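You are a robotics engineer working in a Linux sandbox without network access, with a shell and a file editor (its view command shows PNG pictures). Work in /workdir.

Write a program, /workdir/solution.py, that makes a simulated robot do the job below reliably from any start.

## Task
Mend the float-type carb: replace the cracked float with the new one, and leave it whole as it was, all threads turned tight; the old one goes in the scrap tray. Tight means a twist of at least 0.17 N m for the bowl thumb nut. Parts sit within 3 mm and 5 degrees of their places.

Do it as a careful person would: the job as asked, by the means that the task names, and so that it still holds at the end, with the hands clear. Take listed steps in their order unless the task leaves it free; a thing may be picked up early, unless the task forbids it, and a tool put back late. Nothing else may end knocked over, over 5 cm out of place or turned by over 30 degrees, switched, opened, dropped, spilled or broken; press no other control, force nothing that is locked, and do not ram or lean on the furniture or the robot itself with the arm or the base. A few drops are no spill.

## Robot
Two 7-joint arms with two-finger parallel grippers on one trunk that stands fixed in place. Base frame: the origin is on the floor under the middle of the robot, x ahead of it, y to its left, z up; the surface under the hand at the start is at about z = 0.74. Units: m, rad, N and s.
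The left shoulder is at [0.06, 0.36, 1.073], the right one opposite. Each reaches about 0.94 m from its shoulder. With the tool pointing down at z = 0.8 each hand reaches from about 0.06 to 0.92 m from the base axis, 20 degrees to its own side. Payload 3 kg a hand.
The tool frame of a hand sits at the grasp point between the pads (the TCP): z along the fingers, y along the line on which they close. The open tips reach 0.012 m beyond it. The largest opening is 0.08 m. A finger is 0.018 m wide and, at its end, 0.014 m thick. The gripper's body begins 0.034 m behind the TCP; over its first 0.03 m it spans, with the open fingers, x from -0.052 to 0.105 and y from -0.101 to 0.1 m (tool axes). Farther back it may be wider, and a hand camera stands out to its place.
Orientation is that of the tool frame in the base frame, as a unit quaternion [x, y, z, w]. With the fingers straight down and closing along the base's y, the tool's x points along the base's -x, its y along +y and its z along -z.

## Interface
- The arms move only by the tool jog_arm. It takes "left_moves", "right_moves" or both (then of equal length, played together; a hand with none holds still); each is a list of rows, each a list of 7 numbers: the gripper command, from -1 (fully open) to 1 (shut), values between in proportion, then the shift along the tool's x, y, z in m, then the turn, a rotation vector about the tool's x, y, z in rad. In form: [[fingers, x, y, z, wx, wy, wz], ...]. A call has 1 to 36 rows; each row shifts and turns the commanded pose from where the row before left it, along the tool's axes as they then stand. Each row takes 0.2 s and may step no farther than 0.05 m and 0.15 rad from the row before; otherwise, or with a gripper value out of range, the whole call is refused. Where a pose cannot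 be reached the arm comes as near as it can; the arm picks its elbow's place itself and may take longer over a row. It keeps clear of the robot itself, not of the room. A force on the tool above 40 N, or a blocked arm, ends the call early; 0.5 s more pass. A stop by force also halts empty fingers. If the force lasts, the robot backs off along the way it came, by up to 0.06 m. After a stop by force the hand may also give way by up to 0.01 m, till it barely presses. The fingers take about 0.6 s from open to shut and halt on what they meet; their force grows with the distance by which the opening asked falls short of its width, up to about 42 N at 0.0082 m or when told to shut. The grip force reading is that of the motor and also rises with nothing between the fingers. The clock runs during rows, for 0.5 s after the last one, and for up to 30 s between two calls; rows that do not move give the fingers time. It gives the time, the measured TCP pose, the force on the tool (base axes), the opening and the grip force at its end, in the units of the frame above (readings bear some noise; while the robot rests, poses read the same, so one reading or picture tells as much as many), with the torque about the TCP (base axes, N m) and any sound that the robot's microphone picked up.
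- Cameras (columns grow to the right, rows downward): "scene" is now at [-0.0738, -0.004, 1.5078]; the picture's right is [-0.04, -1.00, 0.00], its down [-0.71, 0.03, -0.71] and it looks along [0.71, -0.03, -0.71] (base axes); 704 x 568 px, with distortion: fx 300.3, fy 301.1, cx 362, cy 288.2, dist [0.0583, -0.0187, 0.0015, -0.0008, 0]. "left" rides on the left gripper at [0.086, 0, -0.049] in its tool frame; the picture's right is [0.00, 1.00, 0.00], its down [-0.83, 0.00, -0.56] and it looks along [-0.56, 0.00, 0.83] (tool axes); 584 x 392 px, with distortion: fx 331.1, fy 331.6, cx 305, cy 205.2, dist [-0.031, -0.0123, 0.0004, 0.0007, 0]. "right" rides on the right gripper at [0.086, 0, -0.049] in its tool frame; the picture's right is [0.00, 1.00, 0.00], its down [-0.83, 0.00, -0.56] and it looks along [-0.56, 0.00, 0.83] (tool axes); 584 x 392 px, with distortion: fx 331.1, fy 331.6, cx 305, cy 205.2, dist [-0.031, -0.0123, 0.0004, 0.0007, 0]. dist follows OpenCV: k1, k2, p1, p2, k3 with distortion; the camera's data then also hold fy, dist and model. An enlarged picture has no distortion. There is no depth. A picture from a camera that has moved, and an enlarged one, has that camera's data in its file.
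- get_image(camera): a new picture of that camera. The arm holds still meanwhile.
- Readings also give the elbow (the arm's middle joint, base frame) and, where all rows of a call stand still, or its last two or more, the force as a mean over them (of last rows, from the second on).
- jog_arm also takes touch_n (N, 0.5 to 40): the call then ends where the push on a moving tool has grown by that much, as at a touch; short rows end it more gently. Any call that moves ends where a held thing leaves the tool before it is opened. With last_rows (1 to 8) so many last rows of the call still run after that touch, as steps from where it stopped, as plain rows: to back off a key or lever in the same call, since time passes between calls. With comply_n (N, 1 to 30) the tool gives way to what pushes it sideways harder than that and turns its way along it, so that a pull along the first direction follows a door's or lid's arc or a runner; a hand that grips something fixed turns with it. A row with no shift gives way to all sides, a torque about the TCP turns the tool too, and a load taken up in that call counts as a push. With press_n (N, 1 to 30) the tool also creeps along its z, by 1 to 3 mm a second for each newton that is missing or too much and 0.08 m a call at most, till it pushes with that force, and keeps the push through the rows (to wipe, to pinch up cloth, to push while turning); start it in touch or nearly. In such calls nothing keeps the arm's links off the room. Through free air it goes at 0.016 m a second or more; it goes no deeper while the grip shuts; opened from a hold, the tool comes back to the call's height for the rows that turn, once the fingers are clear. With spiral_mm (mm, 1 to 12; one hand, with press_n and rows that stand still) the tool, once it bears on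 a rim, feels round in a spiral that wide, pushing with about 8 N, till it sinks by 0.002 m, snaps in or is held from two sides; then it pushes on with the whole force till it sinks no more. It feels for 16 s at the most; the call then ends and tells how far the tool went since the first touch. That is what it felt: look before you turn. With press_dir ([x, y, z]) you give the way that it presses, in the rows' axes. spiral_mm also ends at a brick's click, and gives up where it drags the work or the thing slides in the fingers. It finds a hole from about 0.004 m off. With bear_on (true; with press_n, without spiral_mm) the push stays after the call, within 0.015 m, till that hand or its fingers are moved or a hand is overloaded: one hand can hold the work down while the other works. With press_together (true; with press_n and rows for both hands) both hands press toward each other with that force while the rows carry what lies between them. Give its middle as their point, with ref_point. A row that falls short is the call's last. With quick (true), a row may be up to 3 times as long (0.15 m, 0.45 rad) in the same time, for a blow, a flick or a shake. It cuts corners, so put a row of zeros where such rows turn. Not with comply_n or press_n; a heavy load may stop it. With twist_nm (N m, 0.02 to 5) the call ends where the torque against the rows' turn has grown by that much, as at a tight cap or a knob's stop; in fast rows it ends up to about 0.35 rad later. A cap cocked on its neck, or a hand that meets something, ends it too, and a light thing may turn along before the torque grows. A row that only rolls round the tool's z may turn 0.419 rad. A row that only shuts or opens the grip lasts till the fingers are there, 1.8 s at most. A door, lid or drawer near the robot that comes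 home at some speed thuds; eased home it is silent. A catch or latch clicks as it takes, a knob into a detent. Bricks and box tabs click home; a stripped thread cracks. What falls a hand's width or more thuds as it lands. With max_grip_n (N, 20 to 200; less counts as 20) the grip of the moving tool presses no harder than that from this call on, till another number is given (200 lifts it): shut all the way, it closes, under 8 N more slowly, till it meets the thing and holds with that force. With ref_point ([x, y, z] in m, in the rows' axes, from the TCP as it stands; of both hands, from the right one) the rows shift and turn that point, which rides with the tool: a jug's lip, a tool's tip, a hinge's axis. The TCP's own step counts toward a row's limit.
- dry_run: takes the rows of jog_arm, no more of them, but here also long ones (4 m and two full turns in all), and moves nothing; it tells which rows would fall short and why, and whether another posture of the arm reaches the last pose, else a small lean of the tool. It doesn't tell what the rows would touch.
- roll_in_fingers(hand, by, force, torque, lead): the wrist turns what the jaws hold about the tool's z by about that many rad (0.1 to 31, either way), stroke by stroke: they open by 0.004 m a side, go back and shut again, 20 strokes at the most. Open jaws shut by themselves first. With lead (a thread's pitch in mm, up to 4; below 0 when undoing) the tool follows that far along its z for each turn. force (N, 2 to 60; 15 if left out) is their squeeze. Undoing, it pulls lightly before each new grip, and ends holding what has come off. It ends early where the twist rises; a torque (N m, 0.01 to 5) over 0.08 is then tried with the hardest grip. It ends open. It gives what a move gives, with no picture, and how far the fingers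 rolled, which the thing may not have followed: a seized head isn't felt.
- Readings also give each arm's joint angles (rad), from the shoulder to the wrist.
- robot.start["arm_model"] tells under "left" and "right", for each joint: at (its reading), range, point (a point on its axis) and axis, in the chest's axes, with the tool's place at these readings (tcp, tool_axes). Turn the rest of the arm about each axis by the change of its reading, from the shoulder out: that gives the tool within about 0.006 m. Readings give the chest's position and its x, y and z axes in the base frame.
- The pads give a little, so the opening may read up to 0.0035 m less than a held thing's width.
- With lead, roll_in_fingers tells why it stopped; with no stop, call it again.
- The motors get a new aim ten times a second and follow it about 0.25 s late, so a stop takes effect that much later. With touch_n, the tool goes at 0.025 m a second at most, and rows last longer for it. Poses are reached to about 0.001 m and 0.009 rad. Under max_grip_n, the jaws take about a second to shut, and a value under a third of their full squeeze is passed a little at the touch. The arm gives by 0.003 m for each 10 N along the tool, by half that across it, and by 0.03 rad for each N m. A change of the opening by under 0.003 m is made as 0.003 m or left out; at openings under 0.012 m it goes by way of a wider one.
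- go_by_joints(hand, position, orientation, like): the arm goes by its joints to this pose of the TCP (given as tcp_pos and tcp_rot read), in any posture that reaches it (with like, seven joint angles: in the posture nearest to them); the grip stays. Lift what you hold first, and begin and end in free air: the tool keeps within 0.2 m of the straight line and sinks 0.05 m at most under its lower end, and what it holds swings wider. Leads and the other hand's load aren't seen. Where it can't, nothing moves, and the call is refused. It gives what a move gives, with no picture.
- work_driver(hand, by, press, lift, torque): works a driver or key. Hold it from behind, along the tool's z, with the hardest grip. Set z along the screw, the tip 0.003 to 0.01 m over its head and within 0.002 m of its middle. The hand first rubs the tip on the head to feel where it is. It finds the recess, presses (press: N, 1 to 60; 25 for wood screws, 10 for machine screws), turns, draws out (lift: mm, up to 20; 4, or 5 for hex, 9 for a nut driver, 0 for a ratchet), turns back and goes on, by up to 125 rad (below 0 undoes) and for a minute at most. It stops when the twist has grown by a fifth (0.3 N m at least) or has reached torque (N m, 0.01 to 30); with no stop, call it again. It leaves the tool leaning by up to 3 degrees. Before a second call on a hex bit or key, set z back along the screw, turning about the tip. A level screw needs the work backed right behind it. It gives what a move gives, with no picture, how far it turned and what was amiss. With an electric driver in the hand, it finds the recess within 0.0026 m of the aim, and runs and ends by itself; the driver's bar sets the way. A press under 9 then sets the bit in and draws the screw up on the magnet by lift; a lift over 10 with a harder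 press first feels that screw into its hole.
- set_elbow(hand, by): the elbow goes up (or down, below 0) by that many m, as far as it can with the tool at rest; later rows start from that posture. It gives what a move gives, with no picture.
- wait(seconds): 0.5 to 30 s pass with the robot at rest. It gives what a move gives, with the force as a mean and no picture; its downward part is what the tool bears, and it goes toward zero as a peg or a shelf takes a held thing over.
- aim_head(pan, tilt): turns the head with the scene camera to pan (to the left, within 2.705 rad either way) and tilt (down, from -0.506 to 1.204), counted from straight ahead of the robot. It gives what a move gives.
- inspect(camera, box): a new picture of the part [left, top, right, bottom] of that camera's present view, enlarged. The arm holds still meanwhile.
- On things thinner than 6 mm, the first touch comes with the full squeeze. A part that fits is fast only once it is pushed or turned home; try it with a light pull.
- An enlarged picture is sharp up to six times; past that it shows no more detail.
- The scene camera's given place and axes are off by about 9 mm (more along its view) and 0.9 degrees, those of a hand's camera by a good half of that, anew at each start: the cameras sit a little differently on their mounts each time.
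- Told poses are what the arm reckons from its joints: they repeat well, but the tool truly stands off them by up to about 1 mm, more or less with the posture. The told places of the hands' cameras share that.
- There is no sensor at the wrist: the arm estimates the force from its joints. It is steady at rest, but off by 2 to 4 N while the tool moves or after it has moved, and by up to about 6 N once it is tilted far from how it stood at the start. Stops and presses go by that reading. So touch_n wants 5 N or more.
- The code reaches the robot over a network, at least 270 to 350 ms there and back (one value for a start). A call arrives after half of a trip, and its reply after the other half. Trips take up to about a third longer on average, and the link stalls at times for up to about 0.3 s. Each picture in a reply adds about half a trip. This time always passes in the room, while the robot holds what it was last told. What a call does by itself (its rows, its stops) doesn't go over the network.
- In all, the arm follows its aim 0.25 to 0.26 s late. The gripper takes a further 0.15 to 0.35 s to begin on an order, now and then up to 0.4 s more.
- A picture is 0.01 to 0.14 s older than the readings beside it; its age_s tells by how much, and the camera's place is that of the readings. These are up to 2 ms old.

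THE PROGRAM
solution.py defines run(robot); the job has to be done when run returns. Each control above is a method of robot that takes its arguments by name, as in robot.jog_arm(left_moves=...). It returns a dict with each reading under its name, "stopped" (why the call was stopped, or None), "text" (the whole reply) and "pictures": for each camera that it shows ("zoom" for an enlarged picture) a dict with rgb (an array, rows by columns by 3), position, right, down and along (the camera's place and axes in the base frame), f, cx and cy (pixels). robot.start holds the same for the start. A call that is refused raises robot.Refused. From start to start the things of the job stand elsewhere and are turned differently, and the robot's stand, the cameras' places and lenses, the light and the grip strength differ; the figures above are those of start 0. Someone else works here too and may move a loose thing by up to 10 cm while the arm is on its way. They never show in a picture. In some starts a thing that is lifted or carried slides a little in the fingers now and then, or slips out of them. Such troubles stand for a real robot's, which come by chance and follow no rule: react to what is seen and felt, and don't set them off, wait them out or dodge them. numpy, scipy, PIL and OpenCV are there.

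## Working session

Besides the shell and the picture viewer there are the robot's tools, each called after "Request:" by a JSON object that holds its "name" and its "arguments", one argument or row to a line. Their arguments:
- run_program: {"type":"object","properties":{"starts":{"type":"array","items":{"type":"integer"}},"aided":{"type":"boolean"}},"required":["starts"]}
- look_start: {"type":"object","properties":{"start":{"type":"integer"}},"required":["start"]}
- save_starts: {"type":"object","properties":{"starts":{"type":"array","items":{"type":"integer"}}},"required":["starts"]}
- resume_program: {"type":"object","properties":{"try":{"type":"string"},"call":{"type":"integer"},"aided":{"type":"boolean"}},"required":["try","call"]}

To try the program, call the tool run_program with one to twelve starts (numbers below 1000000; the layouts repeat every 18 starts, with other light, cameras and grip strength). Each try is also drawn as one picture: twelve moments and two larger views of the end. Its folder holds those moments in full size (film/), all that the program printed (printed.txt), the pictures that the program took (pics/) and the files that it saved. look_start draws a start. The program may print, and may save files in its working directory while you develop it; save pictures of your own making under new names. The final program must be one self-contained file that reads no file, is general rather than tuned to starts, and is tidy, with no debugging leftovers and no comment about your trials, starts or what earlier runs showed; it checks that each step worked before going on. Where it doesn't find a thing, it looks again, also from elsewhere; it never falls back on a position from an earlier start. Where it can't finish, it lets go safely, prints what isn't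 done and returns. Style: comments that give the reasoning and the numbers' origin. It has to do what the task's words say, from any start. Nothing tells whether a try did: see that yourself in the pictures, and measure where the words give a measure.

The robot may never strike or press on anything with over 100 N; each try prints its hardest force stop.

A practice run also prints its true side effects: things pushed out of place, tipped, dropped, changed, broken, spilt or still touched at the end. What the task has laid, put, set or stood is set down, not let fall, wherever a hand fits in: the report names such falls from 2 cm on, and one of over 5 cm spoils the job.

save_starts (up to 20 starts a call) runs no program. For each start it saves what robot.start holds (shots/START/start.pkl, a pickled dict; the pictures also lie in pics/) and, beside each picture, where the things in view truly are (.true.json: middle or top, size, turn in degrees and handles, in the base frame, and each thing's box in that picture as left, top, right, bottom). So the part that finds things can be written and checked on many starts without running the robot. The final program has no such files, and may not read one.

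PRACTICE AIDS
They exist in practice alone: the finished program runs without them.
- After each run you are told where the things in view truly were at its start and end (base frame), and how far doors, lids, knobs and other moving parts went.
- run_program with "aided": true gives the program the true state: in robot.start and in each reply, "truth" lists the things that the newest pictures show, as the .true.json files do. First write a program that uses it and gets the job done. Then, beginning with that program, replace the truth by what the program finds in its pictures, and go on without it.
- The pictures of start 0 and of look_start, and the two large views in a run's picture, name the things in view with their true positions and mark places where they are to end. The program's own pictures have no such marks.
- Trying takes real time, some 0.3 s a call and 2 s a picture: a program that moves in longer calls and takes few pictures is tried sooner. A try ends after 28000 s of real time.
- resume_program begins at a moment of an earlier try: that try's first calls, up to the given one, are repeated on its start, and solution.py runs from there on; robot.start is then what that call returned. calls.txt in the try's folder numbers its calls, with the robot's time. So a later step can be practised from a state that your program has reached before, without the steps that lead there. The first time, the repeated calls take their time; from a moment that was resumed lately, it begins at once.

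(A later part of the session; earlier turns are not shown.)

Request:
{"name": "run_program", "arguments": {
  "starts": [1,7,6,3],
  "aided": true
}}

```text
start 1: the program ran to its end; ended at 624 s after 327 calls; force stops 0; side effects: none; picture: runs/017_start1/film.png
truly, at the start (base frame, m): new float middle [0.672, -0.096, 0.749], turned 111.0 degrees; float bowl middle [0.67, 0.0, 0.817], turned -90.0 degrees; fiber washer middle [0.67, 0.0, 0.838], turned -90.0 degrees; bowl thumb nut middle [0.67, 0.0, 0.847], turned -90.0 degrees; scrap tray top [0.564, -0.109, 0.744], turned -80.0 degrees; scrap tray middle [0.564, -0.109, 0.754], turned -80.0 degrees; head nut middle [0.59, 0.33, 0.748], turned -90.0 degrees; washer peg middle [0.681, 0.177, 0.754], turned -116.0 degrees; push rod middle [0.773, 0.271, 0.801], turned -90.0 degrees; head nut middle [0.59, 0.38, 0.748], turned -90.0 degrees; rocker arm middle [0.685, 0.295, 0.746], turned -90.0 degrees; push rod middle [0.774, 0.321, 0.801], turned -90.0 degrees; rocker arm middle [0.685, 0.35, 0.746], turned -90.0 degrees; head nut middle [0.59, 0.43, 0.748], turned -90.0 degrees; rocker nut middle [0.65, 0.415, 0.749], turned -90.0 degrees
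truly, at the end (base frame, m): new float middle [0.67, 0.0, 0.811], turned -92.0 degrees; float bowl middle [0.671, 0.0, 0.817], turned -90.0 degrees; fiber washer middle [0.67, 0.0, 0.838], turned -30.0 degrees; bowl thumb nut middle [0.67, 0.0, 0.847], turned -45.0 degrees; cracked float middle [0.562, -0.107, 0.753], turned -124.0 degrees; scrap tray top [0.564, -0.109, 0.744], turned -80.0 degrees; head nut middle [0.59, 0.48, 0.748], turned -90.0 degrees; head nut middle [0.59, 0.43, 0.748], turned -90.0 degrees; head nut middle [0.59, 0.38, 0.748], turned -90.0 degrees; head nut middle [0.59, 0.33, 0.748], turned -90.0 degrees; rocker nut middle [0.65, 0.47, 0.749], turned -90.0 degrees; rocker nut middle [0.65, 0.415, 0.749], turned -90.0 degrees; blue valve spring middle [0.71, 0.47, 0.752], turned -90.0 degrees; blue valve spring middle [0.71, 0.415, 0.752], turned -90.0 degrees; rocker arm middle [0.685, 0.35, 0.746], turned -90.0 degrees
t 623.7 calls 327

start 7: the program ran to its end; ended at 621 s after 348 calls; force stops 0; side effects: none; picture: runs/017_start7/film.png
truly, at the start (base frame, m): new float middle [0.489, 0.056, 0.749], turned 130.0 degrees; float bowl middle [0.67, -0.05, 0.817], turned -90.0 degrees; fiber washer middle [0.67, -0.05, 0.838], turned -90.0 degrees; bowl thumb nut middle [0.67, -0.05, 0.847], turned -90.0 degrees; scrap tray top [0.628, -0.277, 0.744], turned -116.0 degrees; head nut middle [0.59, 0.28, 0.748], turned -90.0 degrees; washer peg middle [0.691, 0.141, 0.754], turned -74.0 degrees; push rod middle [0.773, 0.221, 0.801], turned -90.0 degrees; rocker arm middle [0.685, 0.245, 0.746], turned -90.0 degrees; head nut middle [0.59, 0.33, 0.748], turned -90.0 degrees; push rod middle [0.774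, 0.271, 0.801], turned -90.0 degrees; rocker arm middle [0.685, 0.3, 0.746], turned -90.0 degrees; rocker nut middle [0.65, 0.365, 0.749], turned -90.0 degrees; head nut middle [0.59, 0.38, 0.748], turned -90.0 degrees; push rod stand middle [0.775, 0.245, 0.758], turned -90.0 degrees; scrap tray middle [0.628, -0.277, 0.754], turned -116.0 degrees
truly, at the end (base frame, m): new float middle [0.67, -0.051, 0.811], turned 92.0 degrees; float bowl middle [0.671, -0.05, 0.817], turned -91.0 degrees; fiber washer middle [0.671, -0.05, 0.838], turned -90.0 degrees; bowl thumb nut middle [0.67, -0.05, 0.847], turned -48.0 degrees; cracked float middle [0.627, -0.275, 0.753], turned -73.0 degrees; scrap tray top [0.628, -0.277, 0.744], turned -116.0 degrees; head nut middle [0.59, 0.43, 0.748], turned -90.0 degrees; head nut middle [0.59, 0.38, 0.748], turned -90.0 degrees; head nut middle [0.59, 0.33, 0.748], turned -90.0 degrees; rocker nut middle [0.65, 0.42, 0.749], turned -90.0 degrees; rocker nut middle [0.65, 0.365, 0.749], turned -90.0 degrees; head nut middle [0.59, 0.28, 0.748], turned -90.0 degrees; scrap tray middle [0.628, -0.277, 0.754], turned -116.0 degrees; blue valve spring middle [0.71, 0.42, 0.752], turned -90.0 degrees; blue valve spring middle [0.71, 0.365, 0.752], turned -90.0 degrees
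The new float slipped out of the fingers.
t 621.1 calls 348

start 6: the program ran to its end; ended at 835 s after 462 calls; force stops 0; side effects: none; picture: runs/017_start6/film.png
truly, at the start (base frame, m): new float middle [0.608, 0.034, 0.749], turned 30.0 degrees; float bowl middle [0.72, 0.05, 0.817], turned -90.0 degrees; fiber washer middle [0.72, 0.05, 0.838], turned -90.0 degrees; bowl thumb nut middle [0.72, 0.05, 0.847], turned -90.0 degrees; scrap tray top [0.733, -0.093, 0.744], turned -123.0 degrees; scrap tray middle [0.733, -0.093, 0.754], turned -123.0 degrees; head nut middle [0.64, 0.38, 0.748], turned -90.0 degrees; head nut middle [0.64, 0.43, 0.748], turned -90.0 degrees; rocker arm middle [0.735, 0.345, 0.746], turned -90.0 degrees; washer peg middle [0.79, 0.133, 0.754], turned -84.0 degrees; push rod middle [0.823, 0.321, 0.801], turned -90.0 degrees; head nut middle [0.64, 0.48, 0.748], turned -90.0 degrees; rocker arm middle [0.735, 0.4, 0.746], turned -90.0 degrees; rocker nut middle [0.7, 0.465, 0.749], turned -90.0 degrees; push rod middle [0.824, 0.371, 0.801], turned -90.0 degrees; carburetor leaflet middle [0.948, -0.07, 0.873], turned -87.0 degrees
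truly, at the end (base frame, m): float bowl middle [0.72, 0.049, 0.817], turned -90.0 degrees; fiber washer middle [0.719, 0.05, 0.838], turned -90.0 degrees; bowl thumb nut middle [0.72, 0.05, 0.847], turned -52.0 degrees; cracked float middle [0.731, -0.091, 0.753], turned -86.0 degrees; scrap tray top [0.733, -0.093, 0.744], turned -123.0 degrees; head nut middle [0.64, 0.48, 0.748], turned -90.0 degrees; head nut middle [0.64, 0.43, 0.748], turned -90.0 degrees; head nut middle [0.64, 0.53, 0.748], turned -90.0 degrees; head nut middle [0.64, 0.38, 0.748], turned -90.0 degrees; rocker nut middle [0.7, 0.465, 0.749], turned -90.0 degrees; rocker nut middle [0.7, 0.52, 0.749], turned -90.0 degrees
The thumb nut slipped out of the fingers.
t 834.5 calls 462

start 3: the program ran to its end; ended at 460 s after 245 calls; force stops 0; side effects: none; picture: runs/017_start3/film.png
truly, at the start (base frame, m): new float middle [0.676, -0.009, 0.749], turned -5.0 degrees; float bowl middle [0.77, 0.0, 0.817], turned -90.0 degrees; fiber washer middle [0.77, 0.0, 0.838], turned -90.0 degrees; bowl thumb nut middle [0.77, 0.0, 0.847], turned -90.0 degrees; scrap tray top [0.778, -0.173, 0.744], turned -74.0 degrees; scrap tray middle [0.778, -0.173, 0.754], turned -74.0 degrees; head nut middle [0.69, 0.33, 0.748], turned -90.0 degrees; head nut middle [0.69, 0.38, 0.748], turned -90.0 degrees
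truly, at the end (base frame, m): new float middle [0.769, 0.001, 0.811], turned -91.0 degrees; float bowl middle [0.77, 0.0, 0.817], turned -70.0 degrees; fiber washer middle [0.771, 0.0, 0.839], turned -91.0 degrees; bowl thumb nut middle [0.61, -0.032, 0.747], turned 90.0 degrees; cracked float middle [0.776, -0.173, 0.753], turned -119.0 degrees; scrap tray top [0.778, -0.173, 0.744], turned -74.0 degrees; scrap tray middle [0.778, -0.173, 0.754], turned -74.0 degrees; green bench tray middle [0.86, -0.565, 0.751], turned -90.0 degrees; head nut middle [0.69, 0.48, 0.748], turned -90.0 degrees; head nut middle [0.69, 0.43, 0.748], turned -90.0 degrees; head nut middle [0.69, 0.38, 0.748], turned -90.0 degrees; head nut middle [0.69, 0.33, 0.748], turned -90.0 degrees
Not done: the fibre washer was not found
t 459.2 calls 245
```

```bash
cd /workdir && grep -n "left the tool" runs/017_start*/log.txt | cut -c1-90; n=$(grep "left the tool" runs/017_start7/log.txt | awk '{print $1}'); awk -v a=$((n-7)) -v b=$((n+14)) '$1>=a && $1<=b' runs/017_start7/log.txt | sed 's/  */ /g' | cut -c1-170; echo; tail -n 42 runs/017_start1/log.txt | grep -v "w 0.03[34]" | sed 's/  */ /g' | cut -c1-170
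```

```text
runs/017_start6/log.txt:492:377  675.5   . l 4  [0.6813 0.0389 0.8999] y0.91 ax-0.001,-0.0
runs/017_start7/log.txt:235:188  343.7    . r 18  [ 0.5461 -0.0492  0.9009] y0.44 ax0.009,
181 326.3 . r 8 {'press_n': 6} [ 0.6696 -0.0494 0.8364] y2.49 ax0.008,0.006 F [-3.7, 0.8, 6.1] Tz 0.04 w 0.0384 
182 327.9 . r 15 {'touch_n': 8} [ 0.6696 -0.0495 0.8365] y2.49 ax0.005,0.002 F [-2.4, 0.1, 0.1] Tz -0.02 w 0.0384 STOP in row 4 (right hand): the force on the tool change
183 330.3 . r 8 {'press_n': 6} [ 0.67 -0.0489 0.8363] y2.34 ax0.003,0.003 F [-3.4, 2.1, 4.2] Tz 0.03 w 0.0384 
184 334.1 . r 15 {'press_n': 6} [ 0.6695 -0.0494 0.8364] y2.64 ax0.001,0.004 F [-4.7, -0.8, 5.3] Tz -0.02 w 0.0384 
185 336.5 . r 8 {'press_n': 6} [ 0.6696 -0.0494 0.8364] y2.49 ax0.001,0.004 F [-1.7, 1.5, 4.2] Tz -0.03 w 0.0384 
186 338.8 . r 1 {'touch_n': 15} [ 0.6705 -0.0503 0.8717] y2.49 ax0.001,0.004 F [-1.2, -0.3, -0.3] Tz -0.07 w 0.0384 
186 338.8 > park new float
187 339.8 . r 1 [ 0.6705 -0.0505 0.8999] y2.49 ax-0.001,0.004 F [-0.9, 0.7, -0.6] Tz 0.07 w 0.0385 
188 343.7 . r 18 [ 0.5461 -0.0492 0.9009] y0.44 ax0.009,-0.004 F [-1.6, 0.6, -1.4] Tz -0.01 w 0.0 STOP in row 15 (right hand): the held thing left the tool; the commanded
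188 343.7 > find new float
189 345.3 . r 4 [ 0.5462 -0.0488 0.9008] y-0.00 ax0.008,0.000 F [-2.6, 1.8, -0.2] Tz 0.05 w 0.0595 
190 345.3 < spot v39 new float = None TRUE [0.461, -0.061] z[0.74, 0.759] yaw-3.0 tilt180 [0.3s]
191 347.6 . r 4 [ 0.4265 -0.0492 1.0011] y-0.00 ax-0.000,-0.002 F [-0.9, 1.9, -1.2] Tz -0.01 w 0.0595 
192 347.6 < spot v40 new float = [ 0.462 -0.0611 0.7407] TRUE [0.461, -0.061] z[0.74, 0.759] yaw-3.0 tilt180 [0.3s]
193 349.6 . r 2 [ 0.4261 -0.0995 1.0008] y-0.00 ax-0.004,0.000 F [0.1, 2.3, 0.2] Tz -0.09 w 0.0595 
195 349.6 < locate v42 new float [ 0.462 -0.0611 0.7407] 0.003 = S([ 0.4625 -0.0609 0.7407] lean=[0. 0.] e=0.93 c=1.00) TRUE [0.461, -0.061] z[0.74, 0.759] yaw-3.0 tilt18
195 349.6 > take new float True
196 351.9 . r 3 [ 0.4626 -0.0608 0.9015] y-0.00 ax-0.006,0.000 F [-1.0, 2.1, -2.2] Tz 0.09 w 0.0595 
197 351.9 < locate v43 new float [ 0.462 -0.0611 0.7407] 0.012 = S([ 0.4623 -0.0607 0.7407] lean=[ 0. -0.] e=0.90 c=0.98) TRUE [0.461, -0.061] z[0.74, 0.759] yaw-3.0 tilt
197 351.9 < notch_direction v43 new float [ 0.4623 -0.0607 0.7407] = 4.608 TRUE [0.461, -0.061] z[0.74, 0.759] yaw-3.0 tilt180 [0.0s]
197 351.9 < choose_grasp new float True = (right,-0.8727,0) TRUE [0.461, -0.061] z[0.74, 0.759] yaw-3.0 tilt180 [0.0s]
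198 354.6 . r 7 [ 0.4615 -0.0608 0.9007] y-0.87 ax-0.002,0.001 F [-1.3, 0.3, -1.0] Tz 0.03 w 0.0525 
199 354.6 < locate v44 new float [ 0.462 -0.0611 0.7407] 0.012 = S([ 0.4621 -0.061 0.7407] lean=[ 0. -0.] e=0.93 c=0.94) TRUE [0.461, -0.061] z[0.74, 0.759] yaw-3.0 tilt1
199 354.6 < notch_direction v44 new float [ 0.4621 -0.061 0.7407] = 4.625 TRUE [0.461, -0.061] z[0.74, 0.759] yaw-3.0 tilt180 [0.0s]
200 360.6 . r 3 {'touch_n': 8} [ 0.4625 -0.0602 0.7835] y-0.87 ax-0.002,0.001 F [-0.5, 0.4, -0.1] Tz 0.11 w 0.0525 
201 360.6 < locate v45 new float [ 0.4621 -0.061 0.7407] 0.012 = S([ 0.4617 -0.0608 0.7407] lean=[-0. -0.] e=0.94 c=0.94) TRUE [0.461, -0.061] z[0.74, 0.759] yaw-3.0 tilt
202 362.6 . r 1 {'touch_n': 8} [ 0.4624 -0.0612 0.7634] y-0.87 ax-0.002,0.001 F [-0.9, 1.3, 0.3] Tz 0.08 w 0.0525 

290 542.9 . r 2 [0.6708 0.0001 0.8585] y-2.49 ax-0.001,0.004 F [-1.3, 1.5, -0.9] Tz -0.02 w 0.023 
291 547.5 . r 12 {'twist_nm': 0.25} [0.6698 0.0003 0.858 ] y-1.00 ax-0.002,0.008 F [-5.5, -3.5, -0.7] Tz -0.07 w 0.023 
295 556.1 . r 2 [0.6702 0.0001 0.8575] y-2.48 ax0.002,0.005 F [-1.2, -0.7, -0.8] Tz -0.01 w 0.023 
296 560.8 . r 13 {'twist_nm': 0.25} [0.67 0. 0.8567] y-1.00 ax-0.003,0.006 F [-7.9, -2.2, 2.6] Tz -0.02 w 0.023 
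300 568.8 . r 2 [ 0.6701 -0.0003 0.8565] y-2.48 ax0.001,0.004 F [-0.9, -2.4, -1.3] Tz -0.06 w 0.0233 
301 573.2 . r 12 {'twist_nm': 0.25} [ 0.6701 -0.0003 0.8559] y-1.00 ax0.002,0.004 F [-1.6, -0.5, 2.6] Tz -0.06 w 0.0233 
305 581.2 . r 2 [0.6706 0.0002 0.8562] y-2.49 ax0.001,0.004 F [-1.5, -0.9, -0.5] Tz 0.13 w 0.0235 
306 584.6 . r 12 {'twist_nm': 0.25} [0.6698 0.0002 0.8554] y-1.01 ax-0.001,0.007 F [-4.0, -4.3, -0.4] Tz 0.03 w 0.0235 
310 593.1 . r 2 [ 0.6702 -0. 0.8548] y-2.47 ax0.000,0.000 F [-0.1, -1.2, -1.9] Tz 0.02 w 0.0235 
311 596.0 . r 13 {'twist_nm': 0.25} [ 0.6701 -0. 0.8546] y0.40 ax-0.005,0.003 F [-2.9, -0.7, 0.1] Tz 0.09 w 0.023 STOP in row 11 (right hand): the torque grew by the amou
315 602.8 . r 2 [ 0.6702 -0.0003 0.8539] y2.80 ax-0.001,0.004 F [0.4, 1.2, -0.3] Tz -0.02 w 0.0235 
316 605.3 . r 8 [ 0.67 -0.0002 0.8536] y1.60 ax-0.000,0.008 F [-3.2, -2.0, -0.1] Tz -0.02 w 0.0233 
320 610.6 . r 2 [ 0.67 -0.0002 0.8536] y1.60 ax0.000,0.000 F [-3.7, -1.2, 0.2] Tz 0.04 w 0.023 
321 611.8 . r 6 {'twist_nm': 0.3} [0.67 0.0002 0.8536] y1.57 ax0.000,0.000 F [-0.4, -1.9, -0.5] Tz -0.01 w 0.0233 STOP in row 2 (right hand): the torque grew by the amoun
321 611.8 < screw_on = True 
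322 613.5 > find thumb nut
325 617.9 < spot v65 thumb nut = [ 0.6702 -0.0002 0.8399] TRUE [0.67, 0.0] z[0.84, 0.854] yaw-45.0 tilt0 [0.1s]
```

```bash
cd /workdir && wc -l dev/e[5-9].py; ls runs/010_start0 runs/009_start0 | head -30; sed -n 1,200p dev/e8.py | tail -n 62 | cut -c1-170; tail -n 25 runs/009_start0/printed.txt | cut -c1-200
```

```text
  73 dev/e5.py
  34 dev/e6.py
  28 dev/e7.py
  28 dev/e8.py
  63 dev/e9.py
 226 total
runs/009_start0:
calls.txt
film
film.png
pics
printed.txt
solution.py

runs/010_start0:
calls.txt
film
film.png
pics
printed.txt
solution.py
def run(robot):
    x=X(robot); h='left'; x.g[h]=1
    def T(n=['bowl thumb nut'],box=None): return x.truth(h,names=n,box=box)
    def stroke(a,g,step,**k):
        n=int(np.ceil(abs(a)/step-1e-6))
        return x.rows(h,[[g,0,0,0,0,0,a/n]]*n,f'stroke {a} {k}',**k)
    for i in range(6):
        stroke(-0.1,1,0.02); T()
    print('tighten again')
    for i in range(12):
        stroke(0.1,1,0.02); T()
    stroke(1.0,1,0.1); T()
    print('twist levels on the tight nut')
    for tw in [0.2,0.3,0.4,0.5,0.6]:
        x.grip(h,0.034)
        y=(x.pose(h)[1]*D.inv()).as_rotvec()[2]
        stroke(y-0.5,x.g[h],0.3)
        print('free:'); stroke(1.0,x.g[h],0.1,twist_nm=tw)
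        x.grip(h,0)
        stroke(1.0,1,0.1,twist_nm=tw); T()
    print('undo')
    x.grip(h,0.034); x.grip(h,0)
    for i in range(8):
        stroke(-0.1,1,0.02); T()
    print('pull')
    for i in range(8):
        x.rows(h,[[1,0,0,-0.002,0,0,0]],'pull')
        if x.r['stopped']: break
[599.2] jog_arm stroke -0.5 {'twist_nm': 0.25} p=[0.67   0.0499 0.8496] rv=[-0.002 -0.008 -0.281] F=[0.2, -1.9, 0.9] T=[0.33, 0.04, 0.07] w=0.0232 gf=41.8 stop=stopped in row 2 (left hand): the torque
      | stopped in row 2 (left hand): the torque grew by the amount asked; the commanded pose is now the measured one
      T bowl thumb nut [0.67, 0.05, 0.847] 111.0 0 [0.84, 0.854]
[601.1] jog_arm grip 0.034 p=[0.67   0.0499 0.8496] rv=[-0.002  -0.008  -0.2829] F=[0.4, -2.0, 0.6] T=[0.24, 0.06, 0.09] w=0.0343 gf=0.0 stop=None
[602.5] jog_arm stroke -0.06 {} p=[0.67   0.0498 0.8495] rv=[ 0.     -0.008  -0.2244] F=[2.3, -2.0, 1.5] T=[0.29, 0.21, 0.17] w=0.0343 gf=0.0 stop=None
[604.1] jog_arm grip 0 p=[0.67   0.0499 0.8496] rv=[ 0.     -0.008  -0.2244] F=[1.7, -0.7, 1.7] T=[0.29, 0.1, 0.18] w=0.0235 gf=42.1 stop=None
[605.4] jog_arm stroke -0.5 {'twist_nm': 0.3} p=[0.67   0.0499 0.8496] rv=[ 0.     -0.008  -0.2105] F=[0.3, -3.0, 2.0] T=[0.47, 0.03, 0.28] w=0.0235 gf=42.1 stop=stopped in row 3 (left hand): the torq
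      | stopped in row 3 (left hand): the torque grew by the amount asked; the commanded pose is now the measured one
      T bowl thumb nut [0.67, 0.05, 0.847] 112.0 0 [0.84, 0.854]
[607.3] jog_arm grip 0.034 p=[0.67   0.0499 0.8496] rv=[ 0.     -0.008  -0.2125] F=[0.3, -2.6, 1.7] T=[0.33, 0.06, 0.12] w=0.0345 gf=0.1 stop=None
[608.7] jog_arm stroke -0.06 {} p=[0.6703 0.0503 0.8494] rv=[ 0.     -0.008  -0.1562] F=[2.5, -2.4, 0.4] T=[0.3, 0.31, 0.01] w=0.0345 gf=0.0 stop=None
[610.3] jog_arm grip 0 p=[0.6702 0.0499 0.8495] rv=[ 0.     -0.008  -0.1562] F=[0.8, -1.6, 2.0] T=[0.23, 0.36, 0.03] w=0.0235 gf=42.2 stop=None
[618.5] jog_arm stroke -0.5 {'twist_nm': 0.4} p=[0.6703 0.05   0.8494] rv=[ 0.     -0.008   0.3375] F=[0.8, -1.9, 1.3] T=[0.37, 0.12, -0.12] w=0.023 gf=42.1 stop=None
      T bowl thumb nut [0.67, 0.05, 0.847] 121.0 0 [0.84, 0.854]
[620.6] jog_arm stroke -1.0 {} p=[0.6701 0.0501 0.8496] rv=[-0.0065 -0.0022  1.3498] F=[0.8, -1.2, 1.6] T=[0.17, 0.08, 0.0] w=0.023 gf=42.3 stop=None
      T bowl thumb nut [0.67, 0.05, 0.848] 179.0 0 [0.841, 0.855]
[636.2] roll_in_fingers  p=[0.6701 0.05   0.8493] rv=[ 0.     -0.0022  1.3938] F=[0.2, -2.3, -0.2] T=[0.29, -0.06, -0.04] w=0.0361 gf=0.0 stop=the twist at the wrist rose to the torque asked for
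      | fingers rolled: 0.733
      | strokes: 2
      | stopped: the twist at the wrist rose to the torque asked for
      T bowl thumb nut [0.67, 0.05, 0.847] 125.0 0 [0.84, 0.854]
[646.2] roll_in_fingers  p=[0.6697 0.0506 0.8488] rv=[ 0.0022  0.     -1.6047] F=[0.2, -0.4, 1.5] T=[0.07, -0.05, 0.04] w=0.0366 gf=0.0 stop=None
      | fingers rolled: 3.002
      | strokes: 2
      T bowl thumb nut [0.67, 0.05, 0.847] 123.0 0 [0.84, 0.854]
```

```bash
cd /workdir/dev && python vl.py 017_start7 3 500 33 34 35 43 44 45; grep -E "put_on new" -A16 ../runs/017_start7/log.txt | head -19 | sed 's/  */ /g' | cut -c1-190;  grep -E "notch_dir|choose_grasp new" ../runs/017_start7/log.txt | sed 's/  */ /g' | cut -c1-190
```

```text
164 280.5 > put_on new float
165 282.5 . r 4 [0.4899 0.0546 0.9003] y-0.00 ax0.000,-0.002 F [-0.2, 0.6, -0.6] Tz -0.02 w 0.039 
166 286.9 . r 18 [ 0.6705 -0.0484 0.9007] y2.48 ax0.009,0.001 F [-1.6, 2.6, -1.9] Tz 0.04 w 0.0385 
167 287.9 . r 1 [ 0.6709 -0.0501 0.8847] y2.48 ax0.009,0.001 F [-1.4, -0.8, 0.8] Tz -0.03 w 0.0385 
168 287.9 < look_in_hand new float [0.0002 0. 0.0203] = ([ 0.002 -0.0001 0.0203],0.5456) TRUE [0.671, -0.051] z[0.863, 0.882] yaw-70.0 tilt0 [0.0s]
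169 289.6 . r 1 {'touch_n': 8} [ 0.6703 -0.05 0.8726] y2.48 ax0.004,0.001 F [-1.2, 1.9, -1.6] Tz 0.1 w 0.0385 
170 297.1 . r 36 {'touch_n': 8} [ 0.6697 -0.0497 0.8368] y2.48 ax0.007,0.002 F [-1.6, -0.1, -0.1] Tz -0.07 w 0.0385 STOP in row 33 (right hand): the force on the tool changed by as much as w
171 299.4 . r 8 {'press_n': 6} [ 0.67 -0.0494 0.8367] y2.33 ax0.008,0.003 F [-2.4, 1.9, 6.3] Tz 0.02 w 0.0385 
172 303.2 . r 15 {'press_n': 6} [ 0.6698 -0.0495 0.8367] y2.62 ax0.003,0.005 F [-3.1, 0.4, 5.7] Tz -0.02 w 0.0385 
173 305.6 . r 8 {'press_n': 6} [ 0.6698 -0.0495 0.8367] y2.48 ax0.003,0.008 F [-2.7, 1.6, 4.5] Tz -0.03 w 0.0384 
174 307.3 . r 15 {'touch_n': 8} [ 0.6697 -0.0496 0.8367] y2.48 ax0.009,0.008 F [-2.2, 0.7, -0.3] Tz -0.02 w 0.0384 STOP in row 4 (right hand): the force on the tool changed by as much as was
175 309.8 . r 8 {'press_n': 6} [ 0.6699 -0.0492 0.8366] y2.33 ax0.008,0.003 F [-3.4, 0.8, 6.3] Tz -0.09 w 0.0384 
176 313.5 . r 15 {'press_n': 6} [ 0.6696 -0.0496 0.8366] y2.63 ax0.006,0.009 F [-3.1, 0.5, 5.7] Tz 0.07 w 0.0384 
177 315.9 . r 8 {'press_n': 6} [ 0.6696 -0.0493 0.8365] y2.49 ax0.011,0.001 F [-3.4, 2.3, 6.6] Tz 0.01 w 0.0384 
178 317.7 . r 15 {'touch_n': 8} [ 0.6695 -0.0494 0.8364] y2.49 ax0.006,-0.002 F [-2.7, 1.2, 1.4] Tz -0.01 w 0.0384 STOP in row 5 (right hand): the force on the tool changed by as much as was
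179 320.1 . r 8 {'press_n': 6} [ 0.6699 -0.0488 0.8365] y2.33 ax0.004,0.005 F [-3.2, 1.5, 6.8] Tz 0.0 w 0.0384 
180 323.9 . r 15 {'press_n': 6} [ 0.6696 -0.0496 0.8364] y2.64 ax0.006,0.009 F [-4.8, 0.1, 8.1] Tz -0.03 w 0.0384 
--
205 365.2 > put_on new float
152 264.2 < notch_direction v32 new float [0.4894 0.0555 0.7407] = 3.805 TRUE [0.489, 0.056] z[0.74, 0.759] yaw130.0 tilt0 [0.0s]
156 267.4 < choose_grasp new float True = (right,0,0) TRUE [0.489, 0.056] z[0.74, 0.759] yaw130.0 tilt0 [0.3s]
158 269.7 < notch_direction v35 new float [0.4898 0.0555 0.7407] = 3.805 TRUE [0.489, 0.056] z[0.74, 0.759] yaw130.0 tilt0 [0.0s]
197 351.9 < notch_direction v43 new float [ 0.4623 -0.0607 0.7407] = 4.608 TRUE [0.461, -0.061] z[0.74, 0.759] yaw-3.0 tilt180 [0.0s]
197 351.9 < choose_grasp new float True = (right,-0.8727,0) TRUE [0.461, -0.061] z[0.74, 0.759] yaw-3.0 tilt180 [0.0s]
199 354.6 < notch_direction v44 new float [ 0.4621 -0.061 0.7407] = 4.625 TRUE [0.461, -0.061] z[0.74, 0.759] yaw-3.0 tilt180 [0.0s]
```

View /workdir/pics/s.png

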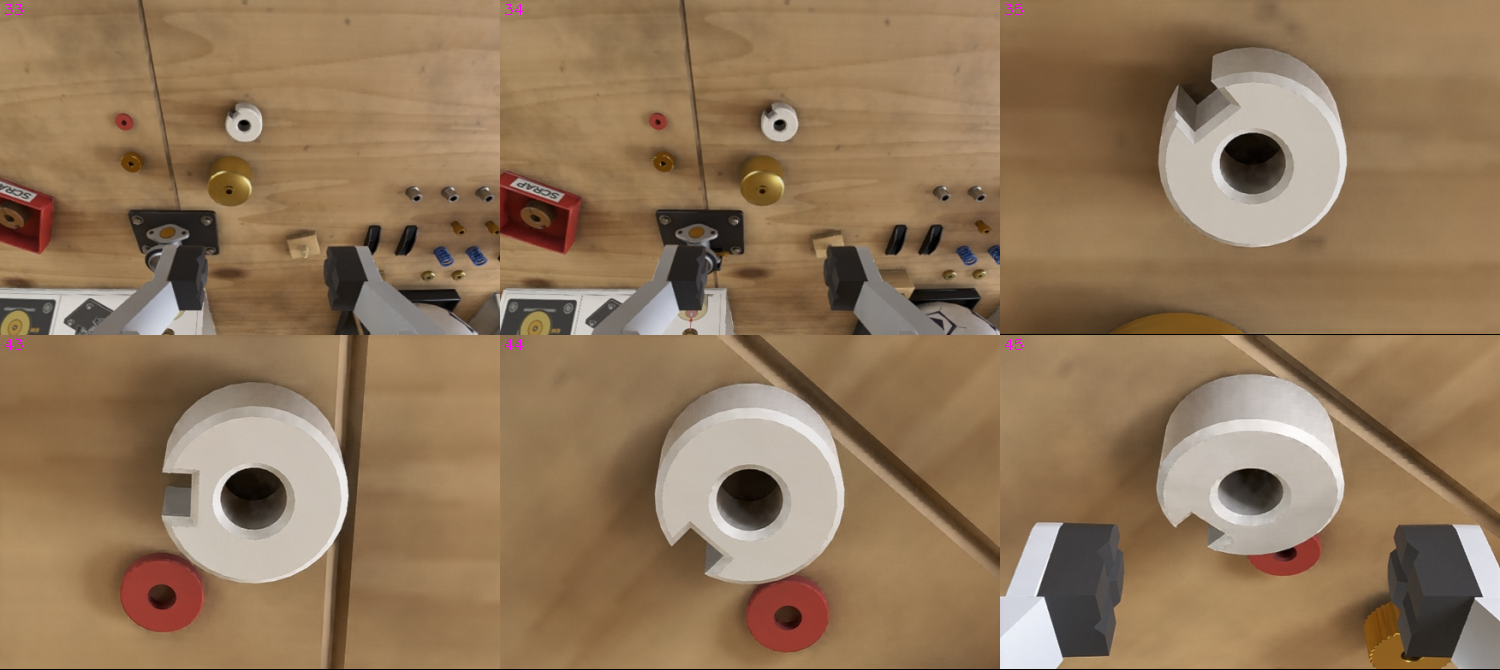

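```bash
cd /workdir/dev && python vl.py 017_start7 2 700 37 38; grep -hE "look_in_hand" ../runs/017_start*/log.txt | sed 's/  */ /g; s/< look_in_hand//; s/\[0.0s\]//; s/TRUE \[.*\] z/z/' | cut -c1-190; awk '$1>=159 && $1<=164' ../runs/017_start7/log.txt | sed 's/  */ /g' | cut -c1-170
```

```text
 44 69.4  thumb nut [0.0004 0. 0.0139] = ([ 0.0005 -0.0001 0.0139],0.5782) z[0.84, 0.854] yaw-90.0 tilt0 
101 193.9  fibre washer [-0.0003 -0. 0.0128] = ([-0.0006 -0.0003 0.0128],0.6102) z[0.837, 0.841] yaw-90.0 tilt0 
117 224.3  float bowl [0.0004 0. 0.0311] = ([0. 0.0001 0.0311],0.7558) z[0.798, 0.837] yaw-90.0 tilt0 
133 255.9  cracked float [0.0002 0. 0.0202] = ([0.0004 0. 0.0202],0.6706) z[0.802, 0.821] yaw-90.0 tilt0 
164 305.9  new float [-0.0001 -0. 0.0203] = ([ 0.0001 -0.0002 0.0203],0.7937) z[0.74, 0.759] yaw111.0 tilt0 
168 313.9  new float [-0.0001 -0. 0.0203] = ([-0.0001 0.0004 0.0203],0.7529) z[0.862, 0.882] yaw-92.0 tilt0 
189 356.4  float bowl [ 0.0003 -0. 0.0304] = ([-0. 0.0001 0.0304],0.7983) z[0.74, 0.778] yaw-90.0 tilt0 
193 361.9  float bowl [ 0.0003 -0. 0.0304] = ([ 0.0005 -0.0001 0.0304],0.695) z[0.863, 0.901] yaw-90.0 tilt0 
213 401.1  fibre washer [0.0004 0. 0.0129] = ([-0.0002 -0.0002 0.0129],0.626) z[0.74, 0.744] yaw-89.0 tilt0 
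217 406.3  fibre washer [0.0004 0. 0.0129] = ([ 0.0013 -0.0003 0.0129],0.4862) z[0.863, 0.867] yaw-70.0 tilt0 
236 442.4  fibre washer [-0.001 -0. 0.0131] = ([-0.0008 -0.0002 0.0131],0.7063) z[0.74, 0.744] yaw-70.0 tilt0 
240 447.7  fibre washer [-0.001 -0. 0.0131] = ([-0.0008 0. 0.0131],0.5841) z[0.863, 0.867] yaw-30.0 tilt0 
258 476.6  thumb nut [ 0.0003 -0. 0.0132] = ([ 0.0004 -0. 0.0132],0.5725) z[0.74, 0.754] yaw92.0 tilt0 
262 486.4  thumb nut [ 0.0003 -0. 0.0132] = ([0.0014 0.0003 0.0132],0.6437) z[0.863, 0.877] yaw-50.0 tilt0 
 44 72.3  thumb nut [0.0012 0. 0.0133] = ([ 0.001 -0.0001 0.0133],0.4797) z[0.84, 0.854] yaw-90.0 tilt0 
101 194.6  fibre washer [0.0004 0. 0.0124] = ([0. 0.0002 0.0124],0.5005) z[0.837, 0.841] yaw-90.0 tilt0 
117 225.8  float bowl [-0.0005 -0. 0.0297] = ([-0.0008 0.0002 0.0297],0.8241) z[0.798, 0.837] yaw-90.0 tilt0 
133 258.0  cracked float [0.0001 0. 0.0203] = ([-0.0003 0. 0.0203],0.5552) z[0.802, 0.821] yaw-90.0 tilt1 
160 305.4  new float [ 0. -0. 0.0206] = ([0.0003 0.0002 0.0206],0.7928) z[0.74, 0.759] yaw-5.0 tilt0 
164 312.3  new float [ 0. -0. 0.0206] = ([ 0.0002 -0. 0.0206],0.6684) z[0.864, 0.883] yaw-91.0 tilt0 
191 359.3  float bowl [-0. 0. 0.0296] = ([-0.0005 -0.0001 0.0296],0.8641) z[0.74, 0.779] yaw-90.0 tilt0 
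195 364.6  float bowl [-0. 0. 0.0296] = ([-0.0007 0.0001 0.0296],0.8269) z[0.862, 0.901] yaw-70.0 tilt0 
216 405.7  fibre washer [0.0006 0. 0.0123] = ([0.0009 0.0002 0.0123],0.6002) z[0.74, 0.744] yaw-90.0 tilt0 
220 411.2  fibre washer [0.0006 0. 0.0123] = ([-0. -0.0003 0.0123],0.5425) z[0.863, 0.867] yaw-90.0 tilt0 
 44 69.9  thumb nut [0.0002 0. 0.0143] = ([-0.0004 0.0011 0.0143],0.4664) z[0.84, 0.854] yaw-90.0 tilt0 
101 188.2  fibre washer [-0.0001 -0. 0.0125] = ([-0.0001 -0.0007 0.0125],0.5142) z[0.837, 0.841] yaw-90.0 tilt0 
117 219.8  float bowl [0.0005 0. 0.0303] = ([ 0.0005 -0.0007 0.0303],0.8724) z[0.798, 0.837] yaw-90.0 tilt0 
133 253.2  cracked float [ 0.0003 -0. 0.0204] = ([ 0.0005 -0.0009 0.0204],0.5784) z[0.802, 0.821] yaw-90.0 tilt0 
179 330.7  cracked float [ 0.0009 -0. 0.02 ] = ([0.0008 0.0003 0.02 ],0.7072) z[0.74, 0.759] yaw-77.0 tilt0 
207 379.8  new float [ 0.0003 -0. 0.0206] = ([ 0.0006 -0.0005 0.0206],0.6885) z[0.74, 0.759] yaw30.0 tilt0 
211 386.9  new float [ 0.0003 -0. 0.0206] = ([-0.0003 0.0002 0.0206],0.7295) z[0.863, 0.883] yaw-92.0 tilt0 
229 423.8  float bowl [0.0001 0. 0.0301] = ([-0. -0.001 0.0301],0.8129) z[0.74, 0.779] yaw-90.0 tilt0 
233 428.6  float bowl [0.0001 0. 0.0301] = ([ 0.0004 -0.0013 0.0301],0.7961) z[0.863, 0.902] yaw-90.0 tilt0 
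257 472.1  fibre washer [ 0.001 -0. 0.012] = ([ 0.0015 -0.0006 0.012 ],0.6559) z[0.74, 0.744] yaw-90.0 tilt0 
261 477.3  fibre washer [ 0.001 -0. 0.012] = ([ 0.0024 -0.0008 0.012 ],0.6023) z[0.863, 0.867] yaw-90.0 tilt0 
287 516.6  thumb nut [-0.0002 0. 0.0139] = ([ 0.0003 -0.0005 0.0139],0.4453) z[0.74, 0.754] yaw-108.0 tilt0 
291 522.2  thumb nut [-0.0002 0. 0.0139] = ([0.0015 0.0007 0.0139],0.5821) z[0.863, 0.877] yaw-51.0 tilt0 
309 555.0  thumb nut [0.0001 0. 0.0138] = ([ 0.0006 -0.0007 0.0138],0.5214) z[0.74, 0.754] yaw-107.0 tilt0 
313 560.7  thumb nut [0.0001 0. 0.0138] = ([0.0023 0.0005 0.0138],0.5992) z[0.863, 0.877] yaw-50.0 tilt0 
331 593.3  thumb nut [-0.0002 -0. 0.0136] = ([ 0.0002 -0.0008 0.0136],0.4233) z[0.74, 0.754] yaw-107.0 tilt0 
335 599.6  thumb nut [-0.0002 -0. 0.0136] = ([0.0027 0.0001 0.0136],0.5717) z[0.863, 0.878] yaw-30.0 tilt0 
353 633.1  thumb nut [0.0007 0. 0.0135] = ([-0. -0.0003 0.0135],0.4302) z[0.74, 0.754] yaw-86.0 tilt0 
357 638.3  thumb nut [0.0007 0. 0.0135] = ([0.0018 0.0006 0.0135],0.5849) z[0.863, 0.878] yaw-49.0 tilt1 
375 671.8  thumb nut [-0.0001 -0. 0.013 ] = ([ 0.0008 -0.0001 0.013 ],0.48) z[0.74, 0.754] yaw-106.0 tilt0 
390 694.0  thumb nut [-0.0005 0. 0.0129] = ([ 0.0001 -0.0001 0.0129],0.4552) z[0.74, 0.754] yaw-72.0 tilt0 
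394 698.8  thumb nut [-0.0005 0. 0.0129] = ([-0.0001 0.0002 0.0129],0.5117) z[0.863, 0.877] yaw-55.0 tilt0 
 44 60.2  thumb nut [0.0008 0. 0.0133] = ([ 0.0007 -0.0001 0.0133],0.6011) z[0.84, 0.854] yaw-90.0 tilt0 
101 175.9  fibre washer [0.0003 0. 0.0126] = ([-0.0001 0.0001 0.0126],0.6423) z[0.837, 0.841] yaw-90.0 tilt0 
117 204.1  float bowl [-0.0007 0. 0.0305] = ([-0.0003 -0.0002 0.0305],0.6837) z[0.798, 0.837] yaw-90.0 tilt0 
133 233.9  cracked float [ 0.0005 -0. 0.0196] = ([ 0.0007 -0.0001 0.0196],0.6509) z[0.802, 0.821] yaw-90.0 tilt0 
164 280.5  new float [0.0002 0. 0.0203] = ([0.0011 0.0001 0.0203],0.8117) z[0.74, 0.759] yaw130.0 tilt0 
168 287.9  new float [0.0002 0. 0.0203] = ([ 0.002 -0.0001 0.0203],0.5456) z[0.863, 0.882] yaw-70.0 tilt0 
205 365.2  new float [-0.0003 -0. 0.021 ] = ([ 0.0002 -0. 0.021 ],0.776) z[0.74, 0.759] yaw-3.0 tilt180 
209 371.4  new float [-0.0003 -0. 0.021 ] = ([ 0.0008 -0.0006 0.021 ],0.8342) z[0.863, 0.883] yaw91.0 tilt180 
240 419.4  float bowl [ 0.0003 -0. 0.0298] = ([ 0.0002 -0.0003 0.0298],0.8222) z[0.74, 0.778] yaw-91.0 tilt0 
244 425.5  float bowl [ 0.0003 -0. 0.0298] = ([0.001 0.0001 0.0298],0.7765) z[0.863, 0.901] yaw-91.0 tilt0 
264 463.3  fibre washer [ 0.0002 -0. 0.0127] = ([0.0003 0. 0.0127],0.7203) z[0.74, 0.744] yaw-90.0 tilt0 
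268 468.3  fibre washer [ 0.0002 -0. 0.0127] = ([0.0006 0.0002 0.0127],0.7033) z[0.864, 0.868] yaw-90.0 tilt0 
285 494.1  thumb nut [-0.0006 -0. 0.0133] = ([-0.0001 0. 0.0133],0.626) z[0.74, 0.754] yaw92.0 tilt0 
289 503.3  thumb nut [-0.0006 -0. 0.0133] = ([0.0007 0.0004 0.0133],0.6371) z[0.863, 0.877] yaw-50.0 tilt1 
159 275.6 . r 3 {'touch_n': 8} [0.4902 0.0557 0.7838] y-0.00 ax0.000,-0.002 F [-0.3, 1.2, 0.2] Tz 0.06 w 0.0528 
160 275.6 < locate v36 new float [0.4898 0.0555 0.7407] 0.012 = S([0.4892 0.0555 0.7407] lean=[ 0. -0.] e=0.94 c=1.00) TRUE [0.489, 0.056] z[0.74, 0.759] yaw130.0 tilt0 [
161 277.6 . r 1 {'touch_n': 8} [0.49 0.0554 0.7641] y-0.00 ax0.000,-0.002 F [-0.6, 0.1, -1.7] Tz 0.09 w 0.0528 
162 278.6 . r 1 [0.49 0.0553 0.7609] y-0.00 ax0.000,-0.002 F [-1.6, 0.4, 0.8] Tz 0.08 w 0.0528 
163 280.5 . r 2 {'max_grip_n': 42} [0.49 0.0553 0.761 ] y-0.00 ax0.000,-0.002 F [-1.8, 0.6, 0.6] Tz 0.09 w 0.039 
164 280.5 < look_in_hand new float [0.0002 0. 0.0203] = ([0.0011 0.0001 0.0203],0.8117) TRUE [0.489, 0.055] z[0.74, 0.759] yaw130.0 tilt0 [0.0s]
164 280.5 < take = True 
164 280.5 > put_on new float
```

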